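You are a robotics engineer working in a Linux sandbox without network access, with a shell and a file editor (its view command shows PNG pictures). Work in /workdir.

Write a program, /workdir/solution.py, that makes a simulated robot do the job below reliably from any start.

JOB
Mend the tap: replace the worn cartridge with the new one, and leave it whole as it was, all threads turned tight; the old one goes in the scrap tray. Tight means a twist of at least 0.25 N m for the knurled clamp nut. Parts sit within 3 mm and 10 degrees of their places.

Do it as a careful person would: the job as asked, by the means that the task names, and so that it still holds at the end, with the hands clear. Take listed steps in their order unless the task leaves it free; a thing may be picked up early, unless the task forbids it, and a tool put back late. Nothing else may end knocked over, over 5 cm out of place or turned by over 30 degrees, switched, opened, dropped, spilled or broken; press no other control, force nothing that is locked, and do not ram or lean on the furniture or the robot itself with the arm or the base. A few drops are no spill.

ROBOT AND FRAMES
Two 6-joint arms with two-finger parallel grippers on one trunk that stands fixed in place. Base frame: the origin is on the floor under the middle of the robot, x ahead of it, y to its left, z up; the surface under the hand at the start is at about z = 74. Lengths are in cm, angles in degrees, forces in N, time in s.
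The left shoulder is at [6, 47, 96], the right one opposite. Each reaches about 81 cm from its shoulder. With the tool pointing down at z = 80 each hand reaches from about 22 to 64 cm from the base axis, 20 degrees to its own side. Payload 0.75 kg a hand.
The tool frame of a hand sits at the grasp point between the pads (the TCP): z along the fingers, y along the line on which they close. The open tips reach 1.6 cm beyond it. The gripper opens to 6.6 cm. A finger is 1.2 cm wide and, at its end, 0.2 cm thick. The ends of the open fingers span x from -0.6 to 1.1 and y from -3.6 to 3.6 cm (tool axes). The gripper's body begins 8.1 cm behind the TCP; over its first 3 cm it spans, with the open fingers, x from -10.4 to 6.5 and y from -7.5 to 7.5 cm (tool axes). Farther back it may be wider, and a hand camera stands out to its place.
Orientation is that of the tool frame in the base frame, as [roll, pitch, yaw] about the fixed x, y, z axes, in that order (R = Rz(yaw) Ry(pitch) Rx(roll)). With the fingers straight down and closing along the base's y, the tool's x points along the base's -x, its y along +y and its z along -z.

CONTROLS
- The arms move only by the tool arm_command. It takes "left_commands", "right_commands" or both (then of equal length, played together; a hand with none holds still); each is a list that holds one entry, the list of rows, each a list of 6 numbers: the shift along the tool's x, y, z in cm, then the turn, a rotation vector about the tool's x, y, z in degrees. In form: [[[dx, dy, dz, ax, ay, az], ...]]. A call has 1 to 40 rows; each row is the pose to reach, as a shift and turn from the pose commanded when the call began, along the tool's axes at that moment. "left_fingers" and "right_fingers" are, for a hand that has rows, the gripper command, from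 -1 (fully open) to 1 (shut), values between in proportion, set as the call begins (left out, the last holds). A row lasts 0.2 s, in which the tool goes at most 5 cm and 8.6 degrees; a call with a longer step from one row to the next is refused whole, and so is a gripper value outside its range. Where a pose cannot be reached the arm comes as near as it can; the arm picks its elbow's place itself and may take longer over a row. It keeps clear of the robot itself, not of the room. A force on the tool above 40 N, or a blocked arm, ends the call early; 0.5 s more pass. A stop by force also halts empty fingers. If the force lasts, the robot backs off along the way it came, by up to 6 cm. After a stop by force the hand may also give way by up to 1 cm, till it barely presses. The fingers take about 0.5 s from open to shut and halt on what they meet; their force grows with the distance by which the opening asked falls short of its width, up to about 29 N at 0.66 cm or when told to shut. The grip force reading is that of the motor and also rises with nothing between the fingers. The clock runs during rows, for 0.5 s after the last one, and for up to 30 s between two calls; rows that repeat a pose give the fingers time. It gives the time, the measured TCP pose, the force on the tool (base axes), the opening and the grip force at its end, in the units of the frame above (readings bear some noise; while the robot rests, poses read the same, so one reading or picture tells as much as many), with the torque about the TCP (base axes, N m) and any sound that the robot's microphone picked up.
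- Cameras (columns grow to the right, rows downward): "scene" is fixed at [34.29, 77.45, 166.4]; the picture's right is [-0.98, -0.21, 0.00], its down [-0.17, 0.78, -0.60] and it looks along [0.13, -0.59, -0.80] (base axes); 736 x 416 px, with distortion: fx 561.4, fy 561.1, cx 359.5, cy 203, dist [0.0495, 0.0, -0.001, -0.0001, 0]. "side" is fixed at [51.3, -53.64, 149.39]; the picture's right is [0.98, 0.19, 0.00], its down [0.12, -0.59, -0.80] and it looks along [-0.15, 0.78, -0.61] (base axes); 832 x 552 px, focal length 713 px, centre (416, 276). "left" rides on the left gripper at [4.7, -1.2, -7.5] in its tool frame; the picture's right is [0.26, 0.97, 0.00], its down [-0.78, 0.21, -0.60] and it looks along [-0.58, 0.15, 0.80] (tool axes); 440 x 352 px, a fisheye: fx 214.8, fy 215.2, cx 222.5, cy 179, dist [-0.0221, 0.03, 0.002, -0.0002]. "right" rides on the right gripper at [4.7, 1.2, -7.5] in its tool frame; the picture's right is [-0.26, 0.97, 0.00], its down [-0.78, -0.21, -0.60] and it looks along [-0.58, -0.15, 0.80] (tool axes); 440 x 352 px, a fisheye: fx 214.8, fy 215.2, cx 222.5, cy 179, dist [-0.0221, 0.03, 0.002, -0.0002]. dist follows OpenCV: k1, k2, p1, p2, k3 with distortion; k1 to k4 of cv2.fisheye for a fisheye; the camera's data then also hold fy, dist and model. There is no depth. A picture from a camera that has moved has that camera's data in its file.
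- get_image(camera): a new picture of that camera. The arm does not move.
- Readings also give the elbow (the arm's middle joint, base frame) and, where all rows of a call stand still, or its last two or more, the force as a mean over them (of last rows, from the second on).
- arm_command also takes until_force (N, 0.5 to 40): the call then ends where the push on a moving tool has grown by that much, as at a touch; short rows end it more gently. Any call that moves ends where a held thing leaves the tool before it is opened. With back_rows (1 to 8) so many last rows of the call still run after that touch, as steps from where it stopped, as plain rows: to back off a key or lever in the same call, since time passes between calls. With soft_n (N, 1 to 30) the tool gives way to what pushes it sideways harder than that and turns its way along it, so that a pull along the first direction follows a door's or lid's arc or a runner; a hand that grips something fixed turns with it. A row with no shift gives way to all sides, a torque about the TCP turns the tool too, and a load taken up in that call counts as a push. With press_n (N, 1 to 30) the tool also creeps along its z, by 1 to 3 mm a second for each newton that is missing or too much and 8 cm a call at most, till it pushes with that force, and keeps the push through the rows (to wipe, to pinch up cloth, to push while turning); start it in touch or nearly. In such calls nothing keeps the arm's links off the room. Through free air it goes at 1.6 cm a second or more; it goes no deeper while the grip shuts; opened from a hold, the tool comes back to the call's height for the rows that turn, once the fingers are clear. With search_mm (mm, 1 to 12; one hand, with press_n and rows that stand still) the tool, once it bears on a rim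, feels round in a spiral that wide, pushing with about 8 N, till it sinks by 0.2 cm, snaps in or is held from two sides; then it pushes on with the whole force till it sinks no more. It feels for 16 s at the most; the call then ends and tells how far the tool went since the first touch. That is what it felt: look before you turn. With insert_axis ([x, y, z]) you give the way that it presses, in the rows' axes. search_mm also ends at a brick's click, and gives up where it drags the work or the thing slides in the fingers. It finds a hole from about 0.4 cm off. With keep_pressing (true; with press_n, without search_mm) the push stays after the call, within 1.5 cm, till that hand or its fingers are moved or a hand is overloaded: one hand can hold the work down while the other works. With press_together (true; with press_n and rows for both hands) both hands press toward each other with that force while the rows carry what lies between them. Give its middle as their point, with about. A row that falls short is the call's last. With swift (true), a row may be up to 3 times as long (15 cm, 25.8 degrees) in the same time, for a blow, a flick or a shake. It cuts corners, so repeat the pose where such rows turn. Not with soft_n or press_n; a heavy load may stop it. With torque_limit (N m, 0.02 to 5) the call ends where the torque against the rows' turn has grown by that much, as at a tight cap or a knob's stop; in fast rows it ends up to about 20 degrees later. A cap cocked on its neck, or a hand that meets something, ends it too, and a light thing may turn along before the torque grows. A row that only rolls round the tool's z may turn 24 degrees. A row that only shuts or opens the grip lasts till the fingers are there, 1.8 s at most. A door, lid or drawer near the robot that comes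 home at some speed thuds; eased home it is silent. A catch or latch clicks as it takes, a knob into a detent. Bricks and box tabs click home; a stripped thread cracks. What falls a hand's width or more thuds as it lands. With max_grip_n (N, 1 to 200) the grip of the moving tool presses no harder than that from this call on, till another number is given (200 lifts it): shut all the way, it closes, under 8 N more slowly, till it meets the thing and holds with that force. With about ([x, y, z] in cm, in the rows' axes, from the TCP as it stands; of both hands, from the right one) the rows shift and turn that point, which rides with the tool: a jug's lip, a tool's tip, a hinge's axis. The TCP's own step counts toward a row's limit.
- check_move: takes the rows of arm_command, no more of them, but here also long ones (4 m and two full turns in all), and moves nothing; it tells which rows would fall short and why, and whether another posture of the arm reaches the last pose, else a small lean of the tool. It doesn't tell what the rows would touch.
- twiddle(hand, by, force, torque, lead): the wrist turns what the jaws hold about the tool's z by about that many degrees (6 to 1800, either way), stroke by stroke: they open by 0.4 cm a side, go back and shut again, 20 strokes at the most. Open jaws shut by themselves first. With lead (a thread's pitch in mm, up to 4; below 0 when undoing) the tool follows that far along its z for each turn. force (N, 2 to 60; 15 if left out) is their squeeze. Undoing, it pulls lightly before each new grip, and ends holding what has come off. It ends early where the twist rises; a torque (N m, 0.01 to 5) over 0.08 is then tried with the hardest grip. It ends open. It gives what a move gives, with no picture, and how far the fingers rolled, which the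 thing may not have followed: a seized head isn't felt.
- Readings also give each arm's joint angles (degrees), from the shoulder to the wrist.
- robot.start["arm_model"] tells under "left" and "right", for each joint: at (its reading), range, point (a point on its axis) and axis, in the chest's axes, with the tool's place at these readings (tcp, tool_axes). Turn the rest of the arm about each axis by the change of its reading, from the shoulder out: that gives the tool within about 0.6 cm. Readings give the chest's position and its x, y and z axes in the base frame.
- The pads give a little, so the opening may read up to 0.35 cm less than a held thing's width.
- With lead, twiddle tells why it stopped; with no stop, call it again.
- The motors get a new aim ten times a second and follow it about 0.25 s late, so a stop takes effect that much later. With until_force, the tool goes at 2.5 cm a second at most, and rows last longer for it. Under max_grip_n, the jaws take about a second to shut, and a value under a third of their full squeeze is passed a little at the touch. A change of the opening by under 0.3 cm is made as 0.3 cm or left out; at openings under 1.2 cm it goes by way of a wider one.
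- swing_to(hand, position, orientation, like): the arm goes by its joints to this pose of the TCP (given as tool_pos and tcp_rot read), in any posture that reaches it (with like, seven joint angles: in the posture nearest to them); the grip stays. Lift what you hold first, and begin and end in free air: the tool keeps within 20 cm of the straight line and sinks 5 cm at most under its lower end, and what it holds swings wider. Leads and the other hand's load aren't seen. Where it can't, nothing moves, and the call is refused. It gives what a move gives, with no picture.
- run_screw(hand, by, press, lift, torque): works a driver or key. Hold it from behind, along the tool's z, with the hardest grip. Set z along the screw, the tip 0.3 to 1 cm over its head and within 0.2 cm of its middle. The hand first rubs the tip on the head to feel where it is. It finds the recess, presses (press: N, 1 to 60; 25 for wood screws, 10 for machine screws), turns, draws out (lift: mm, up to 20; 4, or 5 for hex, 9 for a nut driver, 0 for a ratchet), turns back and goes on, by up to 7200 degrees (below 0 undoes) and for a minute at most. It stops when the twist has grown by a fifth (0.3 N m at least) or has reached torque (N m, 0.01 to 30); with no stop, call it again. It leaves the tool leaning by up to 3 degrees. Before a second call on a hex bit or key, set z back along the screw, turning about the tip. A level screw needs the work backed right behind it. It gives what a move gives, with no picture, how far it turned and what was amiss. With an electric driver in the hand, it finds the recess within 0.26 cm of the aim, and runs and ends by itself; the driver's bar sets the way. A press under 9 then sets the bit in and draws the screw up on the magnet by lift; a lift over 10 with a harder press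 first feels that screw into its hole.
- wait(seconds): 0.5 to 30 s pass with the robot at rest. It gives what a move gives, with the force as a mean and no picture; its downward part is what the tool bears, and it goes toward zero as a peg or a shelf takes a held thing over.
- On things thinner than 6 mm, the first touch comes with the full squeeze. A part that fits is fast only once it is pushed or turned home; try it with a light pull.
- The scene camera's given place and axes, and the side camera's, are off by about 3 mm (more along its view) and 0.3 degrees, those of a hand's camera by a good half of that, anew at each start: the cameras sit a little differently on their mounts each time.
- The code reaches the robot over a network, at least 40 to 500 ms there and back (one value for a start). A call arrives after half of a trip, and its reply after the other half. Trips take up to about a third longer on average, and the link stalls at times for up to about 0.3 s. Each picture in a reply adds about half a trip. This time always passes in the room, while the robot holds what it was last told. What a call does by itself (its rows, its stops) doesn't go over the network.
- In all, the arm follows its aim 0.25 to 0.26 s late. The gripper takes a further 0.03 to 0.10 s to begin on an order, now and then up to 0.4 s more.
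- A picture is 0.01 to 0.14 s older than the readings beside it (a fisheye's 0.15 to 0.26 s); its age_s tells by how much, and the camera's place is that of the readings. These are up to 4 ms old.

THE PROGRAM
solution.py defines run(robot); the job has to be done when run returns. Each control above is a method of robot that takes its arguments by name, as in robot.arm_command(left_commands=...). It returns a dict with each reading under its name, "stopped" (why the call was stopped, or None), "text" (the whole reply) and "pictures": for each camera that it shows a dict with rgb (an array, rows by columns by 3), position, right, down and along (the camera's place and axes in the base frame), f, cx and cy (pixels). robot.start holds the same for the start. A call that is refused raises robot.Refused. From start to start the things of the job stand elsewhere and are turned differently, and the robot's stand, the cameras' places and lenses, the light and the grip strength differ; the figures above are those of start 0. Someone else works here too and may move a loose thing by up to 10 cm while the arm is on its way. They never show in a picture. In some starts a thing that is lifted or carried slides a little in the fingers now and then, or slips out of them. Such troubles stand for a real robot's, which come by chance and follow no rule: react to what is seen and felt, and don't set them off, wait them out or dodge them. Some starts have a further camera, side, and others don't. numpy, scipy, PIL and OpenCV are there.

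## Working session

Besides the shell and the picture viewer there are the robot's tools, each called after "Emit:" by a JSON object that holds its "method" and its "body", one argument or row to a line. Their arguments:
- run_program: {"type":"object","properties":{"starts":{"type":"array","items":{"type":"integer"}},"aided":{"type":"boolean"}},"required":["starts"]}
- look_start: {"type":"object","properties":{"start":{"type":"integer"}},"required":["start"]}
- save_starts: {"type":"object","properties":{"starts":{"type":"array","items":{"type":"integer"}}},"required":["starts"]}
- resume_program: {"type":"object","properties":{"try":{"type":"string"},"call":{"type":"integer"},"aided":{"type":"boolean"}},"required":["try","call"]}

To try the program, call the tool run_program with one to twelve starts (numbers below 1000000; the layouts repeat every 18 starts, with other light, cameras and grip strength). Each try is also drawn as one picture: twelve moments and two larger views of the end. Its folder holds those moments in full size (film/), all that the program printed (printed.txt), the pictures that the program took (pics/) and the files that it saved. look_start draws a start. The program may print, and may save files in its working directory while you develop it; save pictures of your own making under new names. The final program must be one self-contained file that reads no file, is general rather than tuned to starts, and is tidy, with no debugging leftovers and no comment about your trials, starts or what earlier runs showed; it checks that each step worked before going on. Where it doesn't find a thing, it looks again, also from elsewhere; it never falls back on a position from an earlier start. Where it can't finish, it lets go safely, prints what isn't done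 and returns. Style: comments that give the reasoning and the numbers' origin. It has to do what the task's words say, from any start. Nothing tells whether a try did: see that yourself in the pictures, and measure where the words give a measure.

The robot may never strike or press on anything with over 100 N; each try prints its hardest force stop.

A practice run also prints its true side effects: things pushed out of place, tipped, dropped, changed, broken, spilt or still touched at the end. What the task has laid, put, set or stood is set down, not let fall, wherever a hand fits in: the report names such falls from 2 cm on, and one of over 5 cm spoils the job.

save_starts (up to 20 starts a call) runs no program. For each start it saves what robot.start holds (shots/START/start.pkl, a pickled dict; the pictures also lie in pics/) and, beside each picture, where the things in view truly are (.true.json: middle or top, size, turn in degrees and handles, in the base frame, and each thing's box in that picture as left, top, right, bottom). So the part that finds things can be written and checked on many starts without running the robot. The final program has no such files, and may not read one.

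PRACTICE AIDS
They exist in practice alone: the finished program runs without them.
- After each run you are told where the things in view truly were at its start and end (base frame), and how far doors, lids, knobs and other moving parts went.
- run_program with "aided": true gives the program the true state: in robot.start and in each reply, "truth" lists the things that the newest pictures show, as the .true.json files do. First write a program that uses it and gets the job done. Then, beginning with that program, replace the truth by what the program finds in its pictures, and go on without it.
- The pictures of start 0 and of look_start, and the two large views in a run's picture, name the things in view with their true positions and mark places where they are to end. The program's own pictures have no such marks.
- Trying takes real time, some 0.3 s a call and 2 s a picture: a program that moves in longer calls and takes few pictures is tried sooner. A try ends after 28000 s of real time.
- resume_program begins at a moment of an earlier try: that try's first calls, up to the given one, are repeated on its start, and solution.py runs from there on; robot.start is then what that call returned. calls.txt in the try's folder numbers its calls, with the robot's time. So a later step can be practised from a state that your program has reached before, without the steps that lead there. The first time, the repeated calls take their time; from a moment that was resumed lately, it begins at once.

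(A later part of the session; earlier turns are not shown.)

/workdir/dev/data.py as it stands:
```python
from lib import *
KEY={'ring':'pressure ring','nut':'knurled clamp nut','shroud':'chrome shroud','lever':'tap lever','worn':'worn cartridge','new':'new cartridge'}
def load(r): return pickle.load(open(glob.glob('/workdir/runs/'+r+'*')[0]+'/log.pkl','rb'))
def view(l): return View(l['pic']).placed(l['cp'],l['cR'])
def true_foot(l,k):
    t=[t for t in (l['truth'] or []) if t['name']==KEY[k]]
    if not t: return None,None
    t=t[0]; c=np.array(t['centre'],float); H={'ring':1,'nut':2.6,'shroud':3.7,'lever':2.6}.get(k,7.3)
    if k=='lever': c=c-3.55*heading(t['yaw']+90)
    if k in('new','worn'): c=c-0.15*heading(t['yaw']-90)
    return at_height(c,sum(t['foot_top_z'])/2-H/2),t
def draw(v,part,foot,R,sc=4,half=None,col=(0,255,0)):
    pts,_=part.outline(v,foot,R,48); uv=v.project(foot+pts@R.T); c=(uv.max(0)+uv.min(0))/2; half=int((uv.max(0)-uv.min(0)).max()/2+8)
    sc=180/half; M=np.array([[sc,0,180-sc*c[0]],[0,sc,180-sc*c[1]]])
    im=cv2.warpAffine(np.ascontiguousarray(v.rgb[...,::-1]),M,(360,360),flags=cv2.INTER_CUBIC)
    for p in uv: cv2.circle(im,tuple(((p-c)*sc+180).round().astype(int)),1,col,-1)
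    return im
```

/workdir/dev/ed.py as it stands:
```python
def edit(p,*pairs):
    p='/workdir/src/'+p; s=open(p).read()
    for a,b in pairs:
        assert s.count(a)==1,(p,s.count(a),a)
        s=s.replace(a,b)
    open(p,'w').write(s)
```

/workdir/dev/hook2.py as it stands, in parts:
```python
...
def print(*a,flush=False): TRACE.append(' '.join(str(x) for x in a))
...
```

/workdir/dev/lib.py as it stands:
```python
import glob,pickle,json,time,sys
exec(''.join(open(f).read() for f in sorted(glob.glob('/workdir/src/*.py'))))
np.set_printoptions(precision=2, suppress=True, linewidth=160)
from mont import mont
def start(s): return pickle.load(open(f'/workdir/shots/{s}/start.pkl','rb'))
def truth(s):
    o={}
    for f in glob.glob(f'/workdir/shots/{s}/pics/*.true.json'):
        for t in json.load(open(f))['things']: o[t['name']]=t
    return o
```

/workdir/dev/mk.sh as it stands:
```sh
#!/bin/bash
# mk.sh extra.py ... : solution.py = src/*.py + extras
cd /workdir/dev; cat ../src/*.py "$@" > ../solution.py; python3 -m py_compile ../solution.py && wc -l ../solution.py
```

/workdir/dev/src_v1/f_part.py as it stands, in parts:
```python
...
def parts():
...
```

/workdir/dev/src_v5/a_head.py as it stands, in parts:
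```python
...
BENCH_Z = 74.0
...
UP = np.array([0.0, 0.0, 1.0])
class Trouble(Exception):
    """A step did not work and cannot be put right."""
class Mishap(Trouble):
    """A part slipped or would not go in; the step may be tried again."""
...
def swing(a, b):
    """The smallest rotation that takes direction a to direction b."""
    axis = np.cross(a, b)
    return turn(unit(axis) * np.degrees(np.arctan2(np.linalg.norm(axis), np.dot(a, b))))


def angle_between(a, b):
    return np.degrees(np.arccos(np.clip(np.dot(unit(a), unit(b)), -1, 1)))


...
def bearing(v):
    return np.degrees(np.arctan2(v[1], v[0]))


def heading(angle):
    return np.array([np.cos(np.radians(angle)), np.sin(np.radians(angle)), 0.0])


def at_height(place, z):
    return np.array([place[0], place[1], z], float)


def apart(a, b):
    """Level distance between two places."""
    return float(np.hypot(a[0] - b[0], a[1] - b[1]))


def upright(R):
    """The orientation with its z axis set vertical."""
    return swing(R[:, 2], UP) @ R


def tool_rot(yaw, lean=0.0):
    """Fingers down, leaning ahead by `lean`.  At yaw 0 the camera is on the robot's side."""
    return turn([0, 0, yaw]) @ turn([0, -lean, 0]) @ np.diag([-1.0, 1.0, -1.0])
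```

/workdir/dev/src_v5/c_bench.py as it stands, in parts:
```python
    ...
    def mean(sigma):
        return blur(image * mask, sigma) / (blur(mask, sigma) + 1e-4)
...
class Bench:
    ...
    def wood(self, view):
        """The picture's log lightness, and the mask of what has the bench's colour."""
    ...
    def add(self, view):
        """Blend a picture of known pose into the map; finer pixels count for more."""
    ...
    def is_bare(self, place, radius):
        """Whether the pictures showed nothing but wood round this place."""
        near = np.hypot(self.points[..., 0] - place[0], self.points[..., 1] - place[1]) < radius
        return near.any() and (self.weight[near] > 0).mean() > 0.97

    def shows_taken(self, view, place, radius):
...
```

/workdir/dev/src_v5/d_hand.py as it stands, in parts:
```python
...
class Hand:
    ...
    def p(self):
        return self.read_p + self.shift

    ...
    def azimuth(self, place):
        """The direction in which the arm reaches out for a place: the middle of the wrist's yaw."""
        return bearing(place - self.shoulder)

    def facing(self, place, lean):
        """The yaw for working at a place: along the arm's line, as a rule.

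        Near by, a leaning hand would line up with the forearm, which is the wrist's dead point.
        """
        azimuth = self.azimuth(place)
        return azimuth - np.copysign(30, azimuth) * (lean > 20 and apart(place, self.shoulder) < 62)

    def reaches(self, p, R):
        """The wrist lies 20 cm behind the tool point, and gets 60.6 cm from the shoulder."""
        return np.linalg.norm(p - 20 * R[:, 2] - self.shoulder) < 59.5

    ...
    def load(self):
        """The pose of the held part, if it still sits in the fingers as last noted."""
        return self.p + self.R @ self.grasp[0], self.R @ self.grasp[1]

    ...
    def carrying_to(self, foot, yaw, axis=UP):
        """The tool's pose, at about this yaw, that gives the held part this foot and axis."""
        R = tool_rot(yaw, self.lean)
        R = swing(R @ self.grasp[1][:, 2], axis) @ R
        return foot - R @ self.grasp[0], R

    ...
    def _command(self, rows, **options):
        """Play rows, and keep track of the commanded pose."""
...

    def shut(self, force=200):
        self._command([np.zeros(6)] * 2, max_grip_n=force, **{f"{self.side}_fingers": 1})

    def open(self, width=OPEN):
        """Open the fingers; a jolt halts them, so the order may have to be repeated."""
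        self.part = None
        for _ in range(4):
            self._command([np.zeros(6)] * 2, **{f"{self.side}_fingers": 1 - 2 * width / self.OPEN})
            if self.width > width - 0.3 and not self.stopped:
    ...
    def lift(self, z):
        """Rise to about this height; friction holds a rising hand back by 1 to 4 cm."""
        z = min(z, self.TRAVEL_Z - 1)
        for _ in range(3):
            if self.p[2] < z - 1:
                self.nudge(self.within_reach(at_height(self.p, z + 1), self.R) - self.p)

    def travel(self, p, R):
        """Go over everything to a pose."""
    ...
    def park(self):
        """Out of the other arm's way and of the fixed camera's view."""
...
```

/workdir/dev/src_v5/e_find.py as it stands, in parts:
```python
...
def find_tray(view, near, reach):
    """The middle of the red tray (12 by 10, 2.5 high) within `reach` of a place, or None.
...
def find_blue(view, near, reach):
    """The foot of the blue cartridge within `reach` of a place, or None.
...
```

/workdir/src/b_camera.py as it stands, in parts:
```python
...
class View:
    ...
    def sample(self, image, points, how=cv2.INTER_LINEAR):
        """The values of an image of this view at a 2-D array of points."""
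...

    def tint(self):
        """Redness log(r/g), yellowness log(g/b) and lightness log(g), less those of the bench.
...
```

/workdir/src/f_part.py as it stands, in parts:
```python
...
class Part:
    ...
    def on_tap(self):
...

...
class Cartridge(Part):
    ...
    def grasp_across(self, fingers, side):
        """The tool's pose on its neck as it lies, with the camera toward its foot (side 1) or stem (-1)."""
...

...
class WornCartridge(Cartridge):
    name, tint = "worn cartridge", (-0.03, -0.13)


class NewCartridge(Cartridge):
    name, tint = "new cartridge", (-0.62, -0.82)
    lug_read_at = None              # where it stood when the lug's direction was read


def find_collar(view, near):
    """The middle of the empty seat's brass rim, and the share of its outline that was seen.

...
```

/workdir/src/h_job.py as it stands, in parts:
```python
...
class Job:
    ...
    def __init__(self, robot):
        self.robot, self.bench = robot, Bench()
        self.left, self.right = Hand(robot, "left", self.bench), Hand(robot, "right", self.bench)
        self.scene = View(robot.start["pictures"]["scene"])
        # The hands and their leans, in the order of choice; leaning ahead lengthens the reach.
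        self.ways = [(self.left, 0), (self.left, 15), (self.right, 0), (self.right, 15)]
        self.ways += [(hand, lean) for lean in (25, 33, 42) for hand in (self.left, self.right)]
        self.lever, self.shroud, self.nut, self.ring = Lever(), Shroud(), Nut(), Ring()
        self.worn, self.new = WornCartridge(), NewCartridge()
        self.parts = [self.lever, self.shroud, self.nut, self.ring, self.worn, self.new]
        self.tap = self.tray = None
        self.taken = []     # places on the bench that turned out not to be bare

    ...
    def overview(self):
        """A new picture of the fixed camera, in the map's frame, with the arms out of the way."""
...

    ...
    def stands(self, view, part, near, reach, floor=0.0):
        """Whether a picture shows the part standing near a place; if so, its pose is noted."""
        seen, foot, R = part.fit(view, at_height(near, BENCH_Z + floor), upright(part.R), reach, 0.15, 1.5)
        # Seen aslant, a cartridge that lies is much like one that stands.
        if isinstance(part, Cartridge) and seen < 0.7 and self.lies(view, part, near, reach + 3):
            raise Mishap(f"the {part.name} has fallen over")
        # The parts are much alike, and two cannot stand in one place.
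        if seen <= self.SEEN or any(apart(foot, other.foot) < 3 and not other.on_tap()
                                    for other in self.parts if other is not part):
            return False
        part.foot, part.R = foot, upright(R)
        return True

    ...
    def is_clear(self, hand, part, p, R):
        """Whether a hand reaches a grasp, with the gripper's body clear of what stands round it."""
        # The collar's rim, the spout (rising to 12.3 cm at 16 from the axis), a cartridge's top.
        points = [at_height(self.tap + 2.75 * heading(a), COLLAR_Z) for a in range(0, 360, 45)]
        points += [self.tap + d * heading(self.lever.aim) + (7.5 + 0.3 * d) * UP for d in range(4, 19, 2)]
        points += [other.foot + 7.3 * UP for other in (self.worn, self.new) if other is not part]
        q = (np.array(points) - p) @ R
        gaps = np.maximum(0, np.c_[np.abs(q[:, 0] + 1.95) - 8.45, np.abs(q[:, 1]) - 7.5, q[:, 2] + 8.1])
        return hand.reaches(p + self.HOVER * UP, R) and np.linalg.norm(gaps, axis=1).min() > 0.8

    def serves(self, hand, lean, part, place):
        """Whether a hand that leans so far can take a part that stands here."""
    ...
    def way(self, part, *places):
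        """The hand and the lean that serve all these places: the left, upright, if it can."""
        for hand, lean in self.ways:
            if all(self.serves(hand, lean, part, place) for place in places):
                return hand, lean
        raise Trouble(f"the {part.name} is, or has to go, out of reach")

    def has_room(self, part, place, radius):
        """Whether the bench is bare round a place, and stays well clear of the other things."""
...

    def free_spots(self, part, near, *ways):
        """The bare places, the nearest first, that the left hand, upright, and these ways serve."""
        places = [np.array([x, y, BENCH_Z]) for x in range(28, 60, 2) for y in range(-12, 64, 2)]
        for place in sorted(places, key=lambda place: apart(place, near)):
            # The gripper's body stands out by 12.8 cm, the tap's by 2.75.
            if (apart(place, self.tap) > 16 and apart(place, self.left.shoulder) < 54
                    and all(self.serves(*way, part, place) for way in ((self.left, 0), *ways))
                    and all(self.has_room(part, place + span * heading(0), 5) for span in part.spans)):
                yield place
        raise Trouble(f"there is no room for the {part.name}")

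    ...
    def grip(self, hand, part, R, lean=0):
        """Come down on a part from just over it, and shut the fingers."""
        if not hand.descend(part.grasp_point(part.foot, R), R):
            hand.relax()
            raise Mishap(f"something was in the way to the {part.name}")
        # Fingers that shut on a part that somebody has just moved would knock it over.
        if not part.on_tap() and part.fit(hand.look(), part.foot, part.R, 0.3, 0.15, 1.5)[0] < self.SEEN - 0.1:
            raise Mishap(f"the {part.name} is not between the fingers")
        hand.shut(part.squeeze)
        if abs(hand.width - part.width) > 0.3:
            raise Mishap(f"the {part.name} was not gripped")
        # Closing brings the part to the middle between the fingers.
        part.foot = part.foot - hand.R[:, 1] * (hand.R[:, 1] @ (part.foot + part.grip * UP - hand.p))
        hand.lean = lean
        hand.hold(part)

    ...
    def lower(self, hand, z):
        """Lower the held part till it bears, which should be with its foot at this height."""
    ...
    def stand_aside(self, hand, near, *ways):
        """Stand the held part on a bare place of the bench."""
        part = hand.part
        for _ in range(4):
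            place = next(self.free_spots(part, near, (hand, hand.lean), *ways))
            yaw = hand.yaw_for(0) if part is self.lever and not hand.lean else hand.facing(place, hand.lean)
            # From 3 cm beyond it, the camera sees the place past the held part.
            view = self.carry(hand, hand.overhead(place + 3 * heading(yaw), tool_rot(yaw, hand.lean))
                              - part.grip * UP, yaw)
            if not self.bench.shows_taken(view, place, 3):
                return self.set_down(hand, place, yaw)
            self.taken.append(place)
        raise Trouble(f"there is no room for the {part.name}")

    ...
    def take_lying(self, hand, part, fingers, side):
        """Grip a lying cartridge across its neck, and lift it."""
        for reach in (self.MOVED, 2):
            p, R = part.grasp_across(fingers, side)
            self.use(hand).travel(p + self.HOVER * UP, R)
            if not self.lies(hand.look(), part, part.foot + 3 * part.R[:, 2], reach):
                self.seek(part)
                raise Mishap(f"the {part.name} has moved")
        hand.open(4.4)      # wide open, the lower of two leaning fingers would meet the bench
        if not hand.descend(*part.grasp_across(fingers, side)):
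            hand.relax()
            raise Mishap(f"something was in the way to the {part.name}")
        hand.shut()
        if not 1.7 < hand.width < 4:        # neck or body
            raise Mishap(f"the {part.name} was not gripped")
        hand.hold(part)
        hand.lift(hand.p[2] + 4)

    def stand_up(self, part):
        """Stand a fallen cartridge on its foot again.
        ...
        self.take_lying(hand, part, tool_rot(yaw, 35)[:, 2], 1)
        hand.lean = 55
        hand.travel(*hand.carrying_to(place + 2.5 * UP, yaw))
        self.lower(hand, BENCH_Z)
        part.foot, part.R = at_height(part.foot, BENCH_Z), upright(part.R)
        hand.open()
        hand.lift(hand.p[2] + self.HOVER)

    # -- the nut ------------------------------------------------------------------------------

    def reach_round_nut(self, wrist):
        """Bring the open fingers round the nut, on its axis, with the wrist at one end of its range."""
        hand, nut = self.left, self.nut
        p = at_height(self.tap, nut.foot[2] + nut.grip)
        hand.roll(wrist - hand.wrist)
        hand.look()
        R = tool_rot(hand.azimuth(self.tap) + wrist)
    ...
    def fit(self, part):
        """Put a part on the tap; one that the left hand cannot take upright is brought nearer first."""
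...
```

```bash
cd /workdir/dev && python3 - <<'E'
from ed import edit
edit('f_part.py',
("""    name, tint = "worn cartridge", (-0.03, -0.13)
""","""    name, tint = "worn cartridge", (-0.03, -0.13)

    def marks(self, view, feet, R):
        \"\"\"It is as brown as the bench; standing, its dark olive stem tells it from the wood.\"\"\"
        if R[2, 2] < 0.5:
            return super().marks(view, feet, R)
        stem = feet[:, None] + np.outer(np.linspace(5.8, 7, 7), R[:, 2])
        red, yellow, light = np.median(view.sample(view.tint(), stem), axis=1).T
        return (red - yellow / 2 < -0.06) & (light < -0.15)     # the stem gives -0.22 and -0.9
"""))
edit('c_bench.py',
("""        near = np.hypot(self.points[..., 0] - place[0], self.points[..., 1] - place[1]) < radius
        return near.any() and (self.weight[near] > 0).mean() > 0.97
""","""        near = np.linalg.norm(self.points[::3, ::3, :2] - place[:2], axis=2) < radius
        return near.any() and (self.weight[::3, ::3][near] > 0).mean() > 0.97
"""))
edit('d_hand.py',
("""    def shut(self, force=200):
        self._command([np.zeros(6)] * 2, max_grip_n=force, **{f"{self.side}_fingers": 1})
""","""    def shut(self, force=200):
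        \"\"\"Shut the fingers; gives their opening, which says nothing if a jolt has halted them.\"\"\"
        for _ in range(2):
            self._command([np.zeros(6)] * 2, max_grip_n=force, **{f"{self.side}_fingers": 1})
            if not self.stopped:
                return self.width
        raise Mishap(f"the {self.side} hand is caught on something")
"""))
edit('h_job.py',
("""        hand.shut(part.squeeze)
        if abs(hand.width - part.width) > 0.3:
""","""        if abs(hand.shut(part.squeeze) - part.width) > 0.3:
"""),
("""        hand.shut()
        if not 1.7 < hand.width < 4:        # neck or body
""","""        if not 1.7 < hand.shut() < 4:       # neck or body
"""),
("""            hand.shut()
            if abs(hand.width - nut.width) > 0.3:
""","""            if abs(hand.shut() - nut.width) > 0.3:
"""),
("""        self.ways += [(hand, lean) for lean in (25, 33, 42) for hand in (self.left, self.right)]
""","""        self.ways += [(hand, lean) for lean in (25, 33, 42, -15) for hand in (self.left, self.right)]
"""),
("""        return hand.reaches(p + self.HOVER * UP, R) and np.linalg.norm(gaps, axis=1).min() > 0.8
""","""        # The wrist meets the trunk 22.5 cm from the robot's middle.
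        return (hand.reaches(p + self.HOVER * UP, R) and apart(p - 20 * R[:, 2], (0, 0)) > 24.5
                and np.linalg.norm(gaps, axis=1).min() > 0.8)
"""),
("""    def free_spots(self, part, near, *ways):
        \"\"\"The bare places, the nearest first, that the left hand, upright, and these ways serve.\"\"\"
        places = [np.array([x, y, BENCH_Z]) for x in range(28, 60, 2) for y in range(-12, 64, 2)]
        for place in sorted(places, key=lambda place: apart(place, near)):
            # The gripper's body stands out by 12.8 cm, the tap's by 2.75.
            if (apart(place, self.tap) > 16 and apart(place, self.left.shoulder) < 54
                    and all(self.serves(*way, part, place) for way in ((self.left, 0), *ways))
                    and all(self.has_room(part, place + span * heading(0), 5) for span in part.spans)):
                yield place
""","""    def free_spots(self, part, near):
        \"\"\"The places with room for a part, the nearest first.\"\"\"
        places = [np.array([x, y, BENCH_Z]) for x in range(28, 60, 2) for y in range(-36, 64, 2)]
        for place in sorted(places, key=lambda place: apart(place, near)):
            # The gripper's body stands out by 12.8 cm, the tap's by 2.75.
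            if apart(place, self.tap) > 16 and all(
                    self.has_room(part, place + span * heading(0), 5) for span in part.spans):
                yield place
"""),
("""        \"\"\"Stand the held part on a bare place of the bench.\"\"\"
        part = hand.part
        for _ in range(4):
            place = next(self.free_spots(part, near, (hand, hand.lean), *ways))
""","""        \"\"\"Stand the held part on a bare place that the left hand, upright, and these ways serve.\"\"\"
        part, ways = hand.part, [(self.left, 0), (hand, hand.lean), *ways]
        for _ in range(4):
            place = next(place for place in self.free_spots(part, near) if apart(place, self.left.shoulder) < 54
                         and all(self.serves(*way, part, place) for way in ways))
"""))
s=open('/workdir/src/h_job.py').read()
a=s.index("        for hand, lean in self.ways:\n            fingers = tool_rot"); b=s.index("    # -- the nut ---")
s=s[:a]+'''        self.bench.add(self.overview())     # where it stood before, the bench is bare now
        for hand, lean in self.ways:
            fingers = tool_rot(hand.facing(part.foot, lean), lean)[:, 2]
            side = 1 if heading(hand.azimuth(part.foot)) @ part.R[:, 2] > 0 else -1
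            if self.is_clear(hand, part, *part.grasp_across(fingers, side)):
                break
        else:
            raise Trouble(f"the {part.name} lies out of reach")
        self.take_lying(hand, part, fingers, side)
        hand.lean = 0

        def laying(place, yaw):
            foot = at_height(place + 4.55 * heading(yaw), part.LYING_Z + 2)
            return hand.carrying_to(foot, yaw + 180 * (side > 0), -heading(yaw))

        def suits(raiser, place, yaw):
            return (self.is_clear(hand, part, *laying(place, yaw)) and self.has_room(part, place - 8 * heading(yaw), 7)
                    and all(self.is_clear(raiser, part, place + z * UP, R)
                            for z, R in ((1.5, tool_rot(yaw + 180, -35)), (5, tool_rot(yaw, 55)))))
        raiser, place, yaw = next((raiser, place, raiser.azimuth(place) + off)
                                  for place in self.free_spots(part, part.foot)
                                  for raiser in (self.left, self.right) for off in (-45, 45)
                                  if suits(raiser, place, raiser.azimuth(place) + off))
        hand.travel(*laying(place, yaw))
        self.lower(hand, part.LYING_Z)
        hand.open(4.4)
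        hand.lift(hand.p[2] + 4)
        hand.open()
        self.take_lying(raiser, part, tool_rot(yaw, 35)[:, 2], 1)
        raiser.lean = 55
        raiser.travel(*raiser.carrying_to(place + 2.5 * UP, yaw))
        self.lower(raiser, BENCH_Z)
        part.foot, part.R = at_height(part.foot, BENCH_Z), upright(part.R)
        raiser.open()
        raiser.lift(raiser.p[2] + self.HOVER)

'''+s[b:]
open('/workdir/src/h_job.py','w').write(s)
E
cat > t40.py <<'E'
from data import *
n=lost=ph=0
for d in sorted(glob.glob('../runs/028_*')+glob.glob('../runs/03[23]_*')+glob.glob('../runs/027_*')):
    try: L=pickle.load(open(d+'/log.pkl','rb'))
    except: continue
    for i,l in enumerate(L):
        for name,foot,R,aside,h,tilt,q,f,Q in l.get('fits',[]):
            if name!='WornCartridge': continue
            tf,t=true_foot(l,'worn'); v=view(l)
            q2,f2,_=WornCartridge().fit(v,foot,R,aside,h,tilt)
            was=tf is not None and t['tilt']<20 and apart(tf,f)<2 and q>.4; now=tf is not None and t['tilt']<20 and apart(tf,f2)<2
            n+=1
            if was and (q2<q-0.05 or np.linalg.norm(f-f2)>.15): print('changed',d[8:],i,l['tag'],'%.2f %.2f'%(q,q2),f2-f,aside,h)
            if not now and q2>0.4: print('phantom',d[8:],i,l['tag'],'%.2f'%q2,f2,t and t['centre'],t and t['tilt'])
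print(n)
E
python3 t40.py; ls ../runs/028_start34/pics | head
```

```text
changed 027_start22 20 stand_aside worn 0.67 0.67 [ 0.12  0.08 -0.07] 1.0 1.5
changed 027_start22 24 scrap worn 0.69 0.69 [-0.28 -0.14  0.07] 1.0 1.5
changed 027_start28 24 scrap worn 0.64 0.64 [ 0.24  0.18 -0.09] 1.0 1.5
changed 027_start31 23 scrap worn 0.60 0.58 [-0.62  0.59  0.24] 1.0 1.5
phantom 032_start12 37 seek worn 0.52 [50.75 26.7  74.01] [38.5, 8.7, 75.8] 90
phantom 032_start12 38 seek worn 0.51 [38.91 10.99 74.  ] [38.5, 8.7, 75.8] 90
phantom 032_start12 42 seek worn 0.50 [50.06 24.33 74.  ] [38.5, 8.7, 75.8] 90
phantom 032_start12 43 seek worn 0.43 [37.14 13.09 74.  ] [38.5, 8.7, 75.8] 90
phantom 032_start2 27 seek worn 0.42 [21.5  16.31 74.  ] [23.6, 12.6, 75.7] 90
phantom 032_start2 36 seek worn 0.41 [21.53 16.81 74.  ] [23.6, 12.6, 75.7] 90
phantom 032_start2 39 seek worn 0.46 [50.58 24.85 74.01] [23.6, 12.6, 75.7] 90
phantom 032_start2 41 seek worn 0.51 [48.99 25.59 74.  ] [23.6, 12.6, 75.7] 90
phantom 032_start2 43 seek worn 0.52 [52.55 25.66 74.  ] [23.6, 12.6, 75.7] 90
phantom 032_start2 46 seek worn 0.49 [52.38 22.44 74.  ] [23.6, 12.6, 75.7] 90
phantom 032_start8 28 seek worn 0.50 [35.64  1.5  73.99] [32.2, 10.9, 75.6] 90
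phantom 033_start3 24 pick_up worn 0.53 [53.06  8.96 74.  ] [27.1, 5.9, 75.8] 90
phantom 033_start3 30 pick_up worn 0.42 [53.68  4.49 73.99] None None
393ls: cannot access '../runs/028_start34/pics': No such file or directory
```

```bash
cd /workdir/dev && cat > t41.py <<'E'
from data import *
import collections
rng=np.random.default_rng(1); out=collections.defaultdict(list)
CL=dict(ring=Ring,nut=Nut,shroud=Shroud,lever=Lever,worn=WornCartridge,new=NewCartridge)
for d in sorted(glob.glob('../runs/03[23]_*')+glob.glob('../runs/028_start39')):
    L=pickle.load(open(d+'/log.pkl','rb'))
    for i,l in enumerate(L):
        if not l['tag'].startswith('seek'): continue
        v=view(l); mid=at_height(l['p']+4*heading(bearing(l['p']-[6,47 if l['side']=='left' else -47,0])),74)
        for key,C in CL.items():
            tf,t=true_foot(l,key)
            q,f,R=C().fit(v,mid,np.eye(3),11,.15,1.5)
            there=tf is not None and t['tilt']<20 and tf[2]<75 and np.abs(tf-mid)[:2].max()<10.5
            hit=there and apart(tf,f)<2
            other=[k for k in CL if k!=key and true_foot(l,k)[0] is not None and apart(true_foot(l,k)[0],f)<3]
            if hit: out[key,'true'].append(q)
            elif there: out[key,'missed'].append(q)
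            elif not other and np.hypot(f[0]-49,0)+0>=0: out[key,'phantom'].append(q)
for k in sorted(out): print(k,len(out[k]),np.sort(out[k])[::-1][:12] if k[1]=='phantom' else np.sort(out[k]))
E
python3 t41.py
```

```text
('lever', 'missed') 1 [0.]
('lever', 'phantom') 47 [0.87 0.87 0.83 0.5  0.48 0.45 0.43 0.43 0.42 0.42 0.41 0.39]
('lever', 'true') 10 [0.4  0.63 0.68 0.69 0.7  0.8  0.86 0.86 0.88 0.91]
('new', 'missed') 1 [0.51]
('new', 'phantom') 40 [0.88 0.53 0.51 0.51 0.49 0.48 0.48 0.48 0.47 0.41 0.39 0.  ]
('new', 'true') 23 [0.5  0.6  0.71 0.74 0.77 0.81 0.81 0.81 0.82 0.82 0.83 0.83 0.84 0.86 0.86 0.87 0.87 0.88 0.89 0.89 0.9  0.91 0.91]
('nut', 'phantom') 32 [0.42 0.38 0.37 0.35 0.   0.   0.   0.   0.   0.   0.   0.  ]
('ring', 'phantom') 34 [0.65 0.62 0.59 0.55 0.55 0.55 0.52 0.52 0.5  0.5  0.49 0.48]
('ring', 'true') 1 [1.]
('shroud', 'phantom') 32 [0.61 0.6  0.58 0.57 0.57 0.56 0.55 0.52 0.51 0.5  0.48 0.47]
('shroud', 'true') 1 [0.91]
('worn', 'phantom') 46 [0.87 0.57 0.53 0.52 0.52 0.52 0.51 0.49 0.49 0.48 0.48 0.47]
('worn', 'true') 9 [0.79 0.82 0.83 0.85 0.85 0.85 0.87 0.88 0.88]
```

```bash
cd /workdir/dev && python3 - <<'E'
from ed import edit
edit('h_job.py',
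("""        # The parts are much alike, and two cannot stand in one place.
        if seen <= self.SEEN or any(apart(foot, other.foot) < 3 and not other.on_tap()
                                    for other in self.parts if other is not part):
            return False
""","""        # Over a wide area chance fits score up to 0.65.  And two parts cannot stand in one place.
        if seen <= (self.SEEN if reach < 3 else 0.66) or any(
                apart(foot, other.foot) < 3 for other in self.parts if other is not part):
            return False
"""))
E
cat > t42.py <<'E'
from lib import *
class Fake:
    def __init__(s,st): s.start=st
rng=np.random.default_rng(0); tot=bad=0
for s in range(18):
    st=start(s); T=truth(s); J=Job(Fake(st)); 
    J.tap=at_height(T['chrome shroud']['centre'],74); J.lever.aim=0; J.tray=at_height(T['scrap tray']['centre'] if 'scrap tray' in T else find_tray(J.scene,np.array([48,0,74]),32),74)
    J.bench.add(J.scene)
    for p in J.parts[:5]: p.foot=at_height(J.tap,p.seat_z)
    J.new.foot=at_height(find_blue(J.scene,np.array([48,0,74]),32),74); home=J.new.foot
    for p in J.parts[:4]:
        p.foot=next(pl for pl in J.free_spots(p,J.tap+[-8,18,0]) if apart(pl,J.left.shoulder)<54 and J.serves(J.left,0,p,pl))
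    J.worn.foot=J.tray
    J.overview=lambda: J.scene
    res=[]
    for k in range(12):
        part=J.new; c=home+heading(rng.uniform(0,360))*rng.uniform(0,12); ax=heading(rng.uniform(0,360))
        if apart(c,J.tap)<9.5 or apart(c,J.tray)<8 or c[0]<24: continue
        part.foot=at_height(c-3.6*ax,part.LYING_Z); part.R=swing(UP,ax); got=[]
        def take(hand,part,fingers,side):
            p,R=part.grasp_across(fingers,side); hand.part=part; hand.grasp=(R.T@(part.foot-p),R.T@part.R); got.append(hand.side[0]+'%.0f'%angle_between(fingers,-UP))
        class Done(Exception): pass
        def trav(p,R): got.append('(%.0f,%.0f)'%tuple(p[:2])); raise Done
        J.take_lying=take; J.left.travel=J.right.travel=trav; add=J.bench.add; J.bench.add=lambda v:None
        try: J.stand_up(part)
        except Done: res.append(''.join(got))
        except Trouble as e: res.append('BAD[%s %.0f,%.0f %s]'%(''.join(got),*c[:2],str(e)[-14:])); bad+=1
        J.bench.add=add; tot+=1
    print(s,home[:2],J.tray[:2],' '.join(res),flush=True)
print(bad,tot)
E
python3 t42.py
```

```text
0 [34.75 -4.75] [37.2 12.4] BAD[l15 33,-7  new cartridge] r0(42,-4) BAD[l15 28,-10  new cartridge] r0(42,-8) l15(44,-2) BAD[l0 39,4  new cartridge] BAD[l0 33,0  new cartridge] BAD[l0 40,1  new cartridge] l15(48,4) r0(44,-4) BAD[l15 33,-9  new cartridge] BAD[l15 34,-11  new cartridge]
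1 [46.  9.] [46.9 -8.2] l0(32,10) l0(40,8) l0(42,4) l15(42,4) l0(42,4) l25(40,6) l25(40,8) l0(40,8)
2 [37.   0.5] [47.9 -2.5] l0(28,6) l0(28,2) l0(28,6) l0(30,8) l0(30,-0) l0(36,14) l15(30,-2) r0(40,-12) l0(28,-0)
3 [60.75  6.5 ] [41.4 -5.4] BAD[ 69,9 s out of reach] BAD[ 69,8 s out of reach] r42(32,4) BAD[ 70,11 s out of reach] BAD[ 58,11 s out of reach] BAD[ 58,5 s out of reach] BAD[ 63,5 s out of reach] BAD[ 59,13 s out of reach] l42(32,4) BAD[ 65,5 s out of reach] l25(32,4)
4 [38.75 -3.25] [52.  -6.2] BAD[l0 30,3  new cartridge] r0(36,-14) BAD[l15 43,-3  new cartridge] l15(28,-8) l15(28,-8) BAD[l15 43,-2  new cartridge] BAD[l0 27,-2  new cartridge] BAD[l0 38,-0  new cartridge] r0(38,-16) BAD[l15 43,-3  new cartridge]
5 [57.75 -3.5 ] [ 52.5 -20.4] r33(42,-12) r15(44,-10) r25(50,-2) r25(52,-6) r25(44,-8) r25(52,-6) r42(48,-8) BAD[ 61,4 s out of reach] r15(46,-6) r42(50,-2) r42(40,-10) r25(50,-6)
6 [54.5  4. ] [45.3 -6.5] l42(40,10) BAD[ 56,-7 s out of reach] l25(44,8) l25(46,6) l25(46,8) l15(44,8) l25(48,8) r33(34,-2) l15(46,8) l0(48,8) l33(48,8)
7 [47.25 -5.5 ] [ 51.  -17.6] r25(58,-30) l0(28,12) l0(28,12) l15(28,12) r15(58,-30) r15(58,-30) r15(58,-30) r0(58,-30)
8 [35.75 -2.75] [64.53 -8.06] BAD[l0 35,-3  new cartridge] BAD[l0 41,-0  new cartridge] BAD[l0 30,0  new cartridge] BAD[r0 43,-6  new cartridge] r0(44,-2) l15(44,-2) BAD[l0 26,-5  new cartridge] BAD[l0 35,-1  new cartridge] BAD[l15 36,-8  new cartridge] BAD[l0 42,4  new cartridge] r15(44,-2) BAD[l0 25,-2  new cartridge]Traceback (most recent call last):
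  File "/workdir/dev/t42.py", line 10, in <module>
    J.new.foot=at_height(find_blue(J.scene,np.array([48,0,74]),32),74); home=J.new.foot
               ~~~~~~~~~^^^^^^^^^^^^^^^^^^^^^^^^^^^^^^^^^^^^^^^^^^^^^^
  File "<string>", line 78, in at_height
TypeError: 'NoneType' object is not subscriptable
```

```bash
cd /workdir/dev && cat > hook6.py <<'E'


def run(robot):
    import pickle
    job = Job(robot)
    for hand in (job.right, job.left): hand.park()
    pickle.dump(robot.get_image(camera="scene")["pictures"]["scene"], open('overview.pkl', 'wb'))
E
./mk.sh hook6.py
```

```text
1690 ../solution.py
```

Emit:
{"method": "run_program", "body": {
  "starts": [0,1,2,3,4,5,6,7,8],
  "aided": true
}}

```text
start 0: the program ran to its end; ended at 12 s after 3 calls; force stops 0; side effects: none; picture: runs/034_start0/film.png
truly, at the start (base frame, cm): new cartridge middle [35.6, -4.1, 77.6], turned 40.0 degrees; chrome shroud middle [49.0, 25.0, 87.0], turned -90.0 degrees; tap lever middle [52.6, 25.0, 90.2], turned -90.0 degrees; mixer scrap top [37.2, 12.4, 74.4], turned -74.0 degrees; scrap tray middle [37.2, 12.4, 75.2], turned -74.0 degrees
truly, at the end (base frame, cm): new cartridge middle [35.6, -4.1, 77.6], turned 40.0 degrees; chrome shroud middle [49.0, 25.0, 87.0], turned -90.0 degrees; tap lever middle [52.6, 25.0, 90.2], turned -90.0 degrees; mixer scrap top [37.2, 12.4, 74.4], turned -74.0 degrees

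start 1: the program ran to its end; ended at 11 s after 3 calls; force stops 0; side effects: none; picture: runs/034_start1/film.png
truly, at the start (base frame, cm): new cartridge middle [45.5, 9.1, 77.6], turned -112.0 degrees; chrome shroud middle [54.0, 20.0, 87.0], turned -90.0 degrees; tap lever middle [57.6, 20.0, 90.2], turned -90.0 degrees; mixer scrap top [46.9, -8.2, 74.4], turned -70.0 degrees; scrap tray middle [46.9, -8.2, 75.2], turned -70.0 degrees
truly, at the end (base frame, cm): new cartridge middle [45.5, 9.1, 77.6], turned -112.0 degrees; chrome shroud middle [54.0, 20.0, 87.0], turned -90.0 degrees; tap lever middle [57.6, 20.0, 90.2], turned -90.0 degrees; mixer scrap top [46.9, -8.2, 74.4], turned -70.0 degrees

start 2: the program ran to its end; ended at 11 s after 3 calls; force stops 0; side effects: none; picture: runs/034_start2/film.png
truly, at the start (base frame, cm): new cartridge middle [37.0, 0.7, 77.6], turned 47.0 degrees; chrome shroud middle [49.0, 25.0, 87.0], turned -90.0 degrees; tap lever middle [52.6, 25.0, 90.2], turned -90.0 degrees; mixer scrap top [47.9, -2.5, 74.4], turned 76.0 degrees; scrap tray middle [47.9, -2.5, 75.2], turned 76.0 degrees
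truly, at the end (base frame, cm): new cartridge middle [37.0, 0.7, 77.6], turned 47.0 degrees; chrome shroud middle [49.0, 25.0, 87.0], turned -90.0 degrees; tap lever middle [52.6, 25.0, 90.2], turned -90.0 degrees; mixer scrap top [47.9, -2.5, 74.4], turned 76.0 degrees

start 3: the program ran to its end; ended at 12 s after 3 calls; force stops 0; side effects: none; picture: runs/034_start3/film.png
truly, at the start (base frame, cm): new cartridge middle [60.7, 5.8, 77.6], turned 14.0 degrees; chrome shroud middle [49.0, 20.0, 87.0], turned -90.0 degrees; tap lever middle [52.6, 20.0, 90.2], turned -90.0 degrees; mixer scrap top [41.4, -5.4, 74.4], turned -24.0 degrees; scrap tray middle [41.4, -5.4, 75.2], turned -24.0 degrees
truly, at the end (base frame, cm): new cartridge middle [60.7, 5.8, 77.6], turned 14.0 degrees; chrome shroud middle [49.0, 20.0, 87.0], turned -90.0 degrees; tap lever middle [52.6, 20.0, 90.2], turned -90.0 degrees; mixer scrap top [41.4, -5.4, 74.4], turned -24.0 degrees

start 4: the program ran to its end; ended at 11 s after 3 calls; force stops 0; side effects: none; picture: runs/034_start4/film.png
truly, at the start (base frame, cm): new cartridge middle [39.7, -3.1, 77.6], turned 104.0 degrees; chrome shroud middle [49.0, 15.0, 87.0], turned -90.0 degrees; tap lever middle [52.6, 15.0, 90.2], turned -90.0 degrees; mixer scrap top [52.0, -6.2, 74.4], turned 140.0 degrees; scrap tray middle [52.0, -6.2, 75.2], turned 140.0 degrees
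truly, at the end (base frame, cm): new cartridge middle [39.7, -3.1, 77.6], turned 104.0 degrees; chrome shroud middle [49.0, 15.0, 87.0], turned -90.0 degrees; tap lever middle [52.6, 15.0, 90.2], turned -90.0 degrees; mixer scrap top [52.0, -6.2, 74.4], turned 140.0 degrees

start 5: the program ran to its end; ended at 12 s after 3 calls; force stops 0; side effects: none; picture: runs/034_start5/film.png
truly, at the start (base frame, cm): new cartridge middle [58.1, -3.1, 77.6], turned 28.0 degrees; chrome shroud middle [49.0, 15.0, 87.0], turned -90.0 degrees; tap lever middle [52.6, 15.0, 90.2], turned -90.0 degrees; mixer scrap top [52.5, -20.4, 74.4], turned -103.0 degrees; scrap tray middle [52.5, -20.4, 75.2], turned -103.0 degrees
truly, at the end (base frame, cm): new cartridge middle [58.1, -3.1, 77.6], turned 28.0 degrees; chrome shroud middle [49.0, 15.0, 87.0], turned -90.0 degrees; tap lever middle [52.6, 15.0, 90.2], turned -90.0 degrees; mixer scrap top [52.5, -20.4, 74.4], turned -103.0 degrees

start 6: the program ran to its end; ended at 12 s after 3 calls; force stops 0; side effects: none; picture: runs/034_start6/film.png
truly, at the start (base frame, cm): new cartridge middle [54.3, 4.8, 77.6], turned -84.0 degrees; chrome shroud middle [49.0, 25.0, 87.0], turned -90.0 degrees; tap lever middle [52.6, 25.0, 90.2], turned -90.0 degrees; mixer scrap top [45.3, -6.5, 74.4], turned -152.0 degrees; scrap tray middle [45.3, -6.5, 75.2], turned -152.0 degrees
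truly, at the end (base frame, cm): new cartridge middle [54.3, 4.8, 77.6], turned -84.0 degrees; chrome shroud middle [49.0, 25.0, 87.0], turned -90.0 degrees; tap lever middle [52.6, 25.0, 90.2], turned -90.0 degrees; mixer scrap top [45.3, -6.5, 74.4], turned -152.0 degrees

start 7: the program ran to its end; ended at 12 s after 3 calls; force stops 0; side effects: none; picture: runs/034_start7/film.png
truly, at the start (base frame, cm): new cartridge middle [47.9, -4.9, 77.6], turned -100.0 degrees; chrome shroud middle [49.0, 15.0, 87.0], turned -90.0 degrees; tap lever middle [52.6, 15.0, 90.2], turned -90.0 degrees; mixer scrap top [51.0, -17.6, 74.4], turned -101.0 degrees; scrap tray middle [51.0, -17.6, 75.2], turned -101.0 degrees
truly, at the end (base frame, cm): new cartridge middle [47.9, -4.9, 77.6], turned -100.0 degrees; chrome shroud middle [49.0, 15.0, 87.0], turned -90.0 degrees; tap lever middle [52.6, 15.0, 90.2], turned -90.0 degrees; mixer scrap top [51.0, -17.6, 74.4], turned -101.0 degrees

start 8: the program ran to its end; ended at 11 s after 3 calls; force stops 0; side effects: none; picture: runs/034_start8/film.png
truly, at the start (base frame, cm): new cartridge middle [35.1, -2.9, 77.6], turned -114.0 degrees; chrome shroud middle [49.0, 15.0, 87.0], turned -90.0 degrees; tap lever middle [52.6, 15.0, 90.2], turned -90.0 degrees; mixer scrap top [63.5, -9.2, 74.4], turned -120.0 degrees
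truly, at the end (base frame, cm): new cartridge middle [35.1, -2.9, 77.6], turned -114.0 degrees; chrome shroud middle [49.0, 15.0, 87.0], turned -90.0 degrees; tap lever middle [52.6, 15.0, 90.2], turned -90.0 degrees; mixer scrap top [63.5, -9.2, 74.4], turned -120.0 degrees
```

Emit:
{"method": "run_program", "body": {
  "starts": [9,10,11,12,13,14,15,16,17],
  "aided": true
}}

```text
start 9: the program ran to its end; ended at 10 s after 3 calls; force stops 0; side effects: none; picture: runs/035_start9/film.png
truly, at the start (base frame, cm): new cartridge middle [46.9, -19.4, 77.6], turned -151.0 degrees; chrome shroud middle [49.0, 15.0, 87.0], turned -90.0 degrees; tap lever middle [52.6, 15.0, 90.2], turned -90.0 degrees; mixer scrap top [49.6, -5.9, 74.4], turned 120.0 degrees; scrap tray middle [49.6, -5.9, 75.2], turned 120.0 degrees
truly, at the end (base frame, cm): new cartridge middle [46.9, -19.4, 77.6], turned -151.0 degrees; chrome shroud middle [49.0, 15.0, 87.0], turned -90.0 degrees; tap lever middle [52.6, 15.0, 90.2], turned -90.0 degrees; mixer scrap top [49.6, -5.9, 74.4], turned 120.0 degrees

start 10: the program ran to its end; ended at 11 s after 3 calls; force stops 0; side effects: none; picture: runs/035_start10/film.png
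truly, at the start (base frame, cm): new cartridge middle [55.1, -5.8, 77.6], turned -132.0 degrees; chrome shroud middle [49.0, 15.0, 87.0], turned -90.0 degrees; tap lever middle [52.6, 15.0, 90.2], turned -90.0 degrees; mixer scrap top [54.4, -19.0, 74.4], turned -94.0 degrees; scrap tray middle [54.4, -19.0, 75.2], turned -94.0 degrees
truly, at the end (base frame, cm): new cartridge middle [55.1, -5.8, 77.6], turned -132.0 degrees; chrome shroud middle [49.0, 15.0, 87.0], turned -90.0 degrees; tap lever middle [52.6, 15.0, 90.2], turned -90.0 degrees; mixer scrap top [54.4, -19.0, 74.4], turned -94.0 degrees

start 11: the program ran to its end; ended at 11 s after 3 calls; force stops 0; side effects: none; picture: runs/035_start11/film.png
truly, at the start (base frame, cm): new cartridge middle [58.3, 11.7, 77.6], turned -111.0 degrees; chrome shroud middle [49.0, 25.0, 87.0], turned -90.0 degrees; tap lever middle [52.6, 25.0, 90.2], turned -90.0 degrees; mixer scrap top [47.0, -2.1, 74.4], turned -79.0 degrees; scrap tray middle [47.0, -2.1, 75.2], turned -79.0 degrees
truly, at the end (base frame, cm): new cartridge middle [58.3, 11.7, 77.6], turned -111.0 degrees; chrome shroud middle [49.0, 25.0, 87.0], turned -90.0 degrees; tap lever middle [52.6, 25.0, 90.2], turned -90.0 degrees; mixer scrap top [47.0, -2.1, 74.4], turned -79.0 degrees

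start 12: the program ran to its end; ended at 12 s after 3 calls; force stops 0; side effects: none; picture: runs/035_start12/film.png
truly, at the start (base frame, cm): new cartridge middle [35.8, -1.0, 77.6], turned 3.0 degrees; chrome shroud middle [49.0, 25.0, 87.0], turned -90.0 degrees; tap lever middle [52.6, 25.0, 90.2], turned -90.0 degrees; mixer scrap top [53.5, 7.1, 74.4], turned -39.0 degrees; scrap tray middle [53.5, 7.1, 75.2], turned -39.0 degrees
truly, at the end (base frame, cm): new cartridge middle [35.8, -1.0, 77.6], turned 3.0 degrees; chrome shroud middle [49.0, 25.0, 87.0], turned -90.0 degrees; tap lever middle [52.6, 25.0, 90.2], turned -90.0 degrees; mixer scrap top [53.5, 7.1, 74.4], turned -39.0 degrees

start 13: the program ran to its end; ended at 11 s after 3 calls; force stops 0; side effects: none; picture: runs/035_start13/film.png
truly, at the start (base frame, cm): new cartridge middle [41.4, 0.0, 77.6], turned -100.0 degrees; chrome shroud middle [49.0, 25.0, 87.0], turned -90.0 degrees; tap lever middle [52.6, 25.0, 90.2], turned -90.0 degrees; mixer scrap top [54.1, 2.0, 74.4], turned -145.0 degrees; scrap tray middle [54.1, 2.0, 75.2], turned -145.0 degrees
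truly, at the end (base frame, cm): new cartridge middle [41.4, 0.0, 77.6], turned -100.0 degrees; chrome shroud middle [49.0, 25.0, 87.0], turned -90.0 degrees; tap lever middle [52.6, 25.0, 90.2], turned -90.0 degrees; mixer scrap top [54.1, 2.0, 74.4], turned -145.0 degrees

start 14: the program ran to its end; ended at 11 s after 3 calls; force stops 0; side effects: none; picture: runs/035_start14/film.png
truly, at the start (base frame, cm): new cartridge middle [42.0, 5.2, 77.6], turned 106.0 degrees; chrome shroud middle [49.0, 20.0, 87.0], turned -90.0 degrees; tap lever middle [52.6, 20.0, 90.2], turned -90.0 degrees; mixer scrap top [56.3, 1.4, 74.4], turned -34.0 degrees; scrap tray middle [56.3, 1.4, 75.2], turned -34.0 degrees
truly, at the end (base frame, cm): new cartridge middle [42.0, 5.2, 77.6], turned 106.0 degrees; chrome shroud middle [49.0, 20.0, 87.0], turned -90.0 degrees; tap lever middle [52.6, 20.0, 90.2], turned -90.0 degrees; mixer scrap top [56.3, 1.4, 74.4], turned -34.0 degrees

start 15: the program ran to its end; ended at 11 s after 3 calls; force stops 0; side effects: none; picture: runs/035_start15/film.png
truly, at the start (base frame, cm): new cartridge middle [40.1, 6.0, 77.6], turned 96.0 degrees; chrome shroud middle [54.0, 25.0, 87.0], turned -90.0 degrees; tap lever middle [57.6, 25.0, 90.2], turned -90.0 degrees; mixer scrap top [52.1, 4.0, 74.4], turned 174.0 degrees; scrap tray middle [52.1, 4.0, 75.2], turned 174.0 degrees
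truly, at the end (base frame, cm): new cartridge middle [40.1, 6.0, 77.6], turned 96.0 degrees; chrome shroud middle [54.0, 25.0, 87.0], turned -90.0 degrees; tap lever middle [57.6, 25.0, 90.2], turned -90.0 degrees; mixer scrap top [52.1, 4.0, 74.4], turned 174.0 degrees

start 16: the program ran to its end; ended at 11 s after 3 calls; force stops 0; side effects: none; picture: runs/035_start16/film.png
truly, at the start (base frame, cm): new cartridge middle [37.7, 3.1, 77.6], turned -140.0 degrees; chrome shroud middle [49.0, 15.0, 87.0], turned -90.0 degrees; tap lever middle [52.6, 15.0, 90.2], turned -90.0 degrees; mixer scrap top [54.5, -9.6, 74.4], turned -91.0 degrees; scrap tray middle [54.5, -9.6, 75.2], turned -91.0 degrees
truly, at the end (base frame, cm): new cartridge middle [37.7, 3.1, 77.6], turned -140.0 degrees; chrome shroud middle [49.0, 15.0, 87.0], turned -90.0 degrees; tap lever middle [52.6, 15.0, 90.2], turned -90.0 degrees; mixer scrap top [54.5, -9.6, 74.4], turned -91.0 degrees

start 17: the program ran to its end; ended at 12 s after 3 calls; force stops 0; side effects: none; picture: runs/035_start17/film.png
truly, at the start (base frame, cm): new cartridge middle [34.9, -3.4, 77.6], turned 121.0 degrees; chrome shroud middle [49.0, 15.0, 87.0], turned -90.0 degrees; tap lever middle [52.6, 15.0, 90.2], turned -90.0 degrees; mixer scrap top [53.8, -3.5, 74.4], turned -82.0 degrees; scrap tray middle [53.8, -3.5, 75.2], turned -82.0 degrees
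truly, at the end (base frame, cm): new cartridge middle [34.9, -3.4, 77.6], turned 121.0 degrees; chrome shroud middle [49.0, 15.0, 87.0], turned -90.0 degrees; tap lever middle [52.6, 15.0, 90.2], turned -90.0 degrees; mixer scrap top [53.8, -3.5, 74.4], turned -82.0 degrees
```

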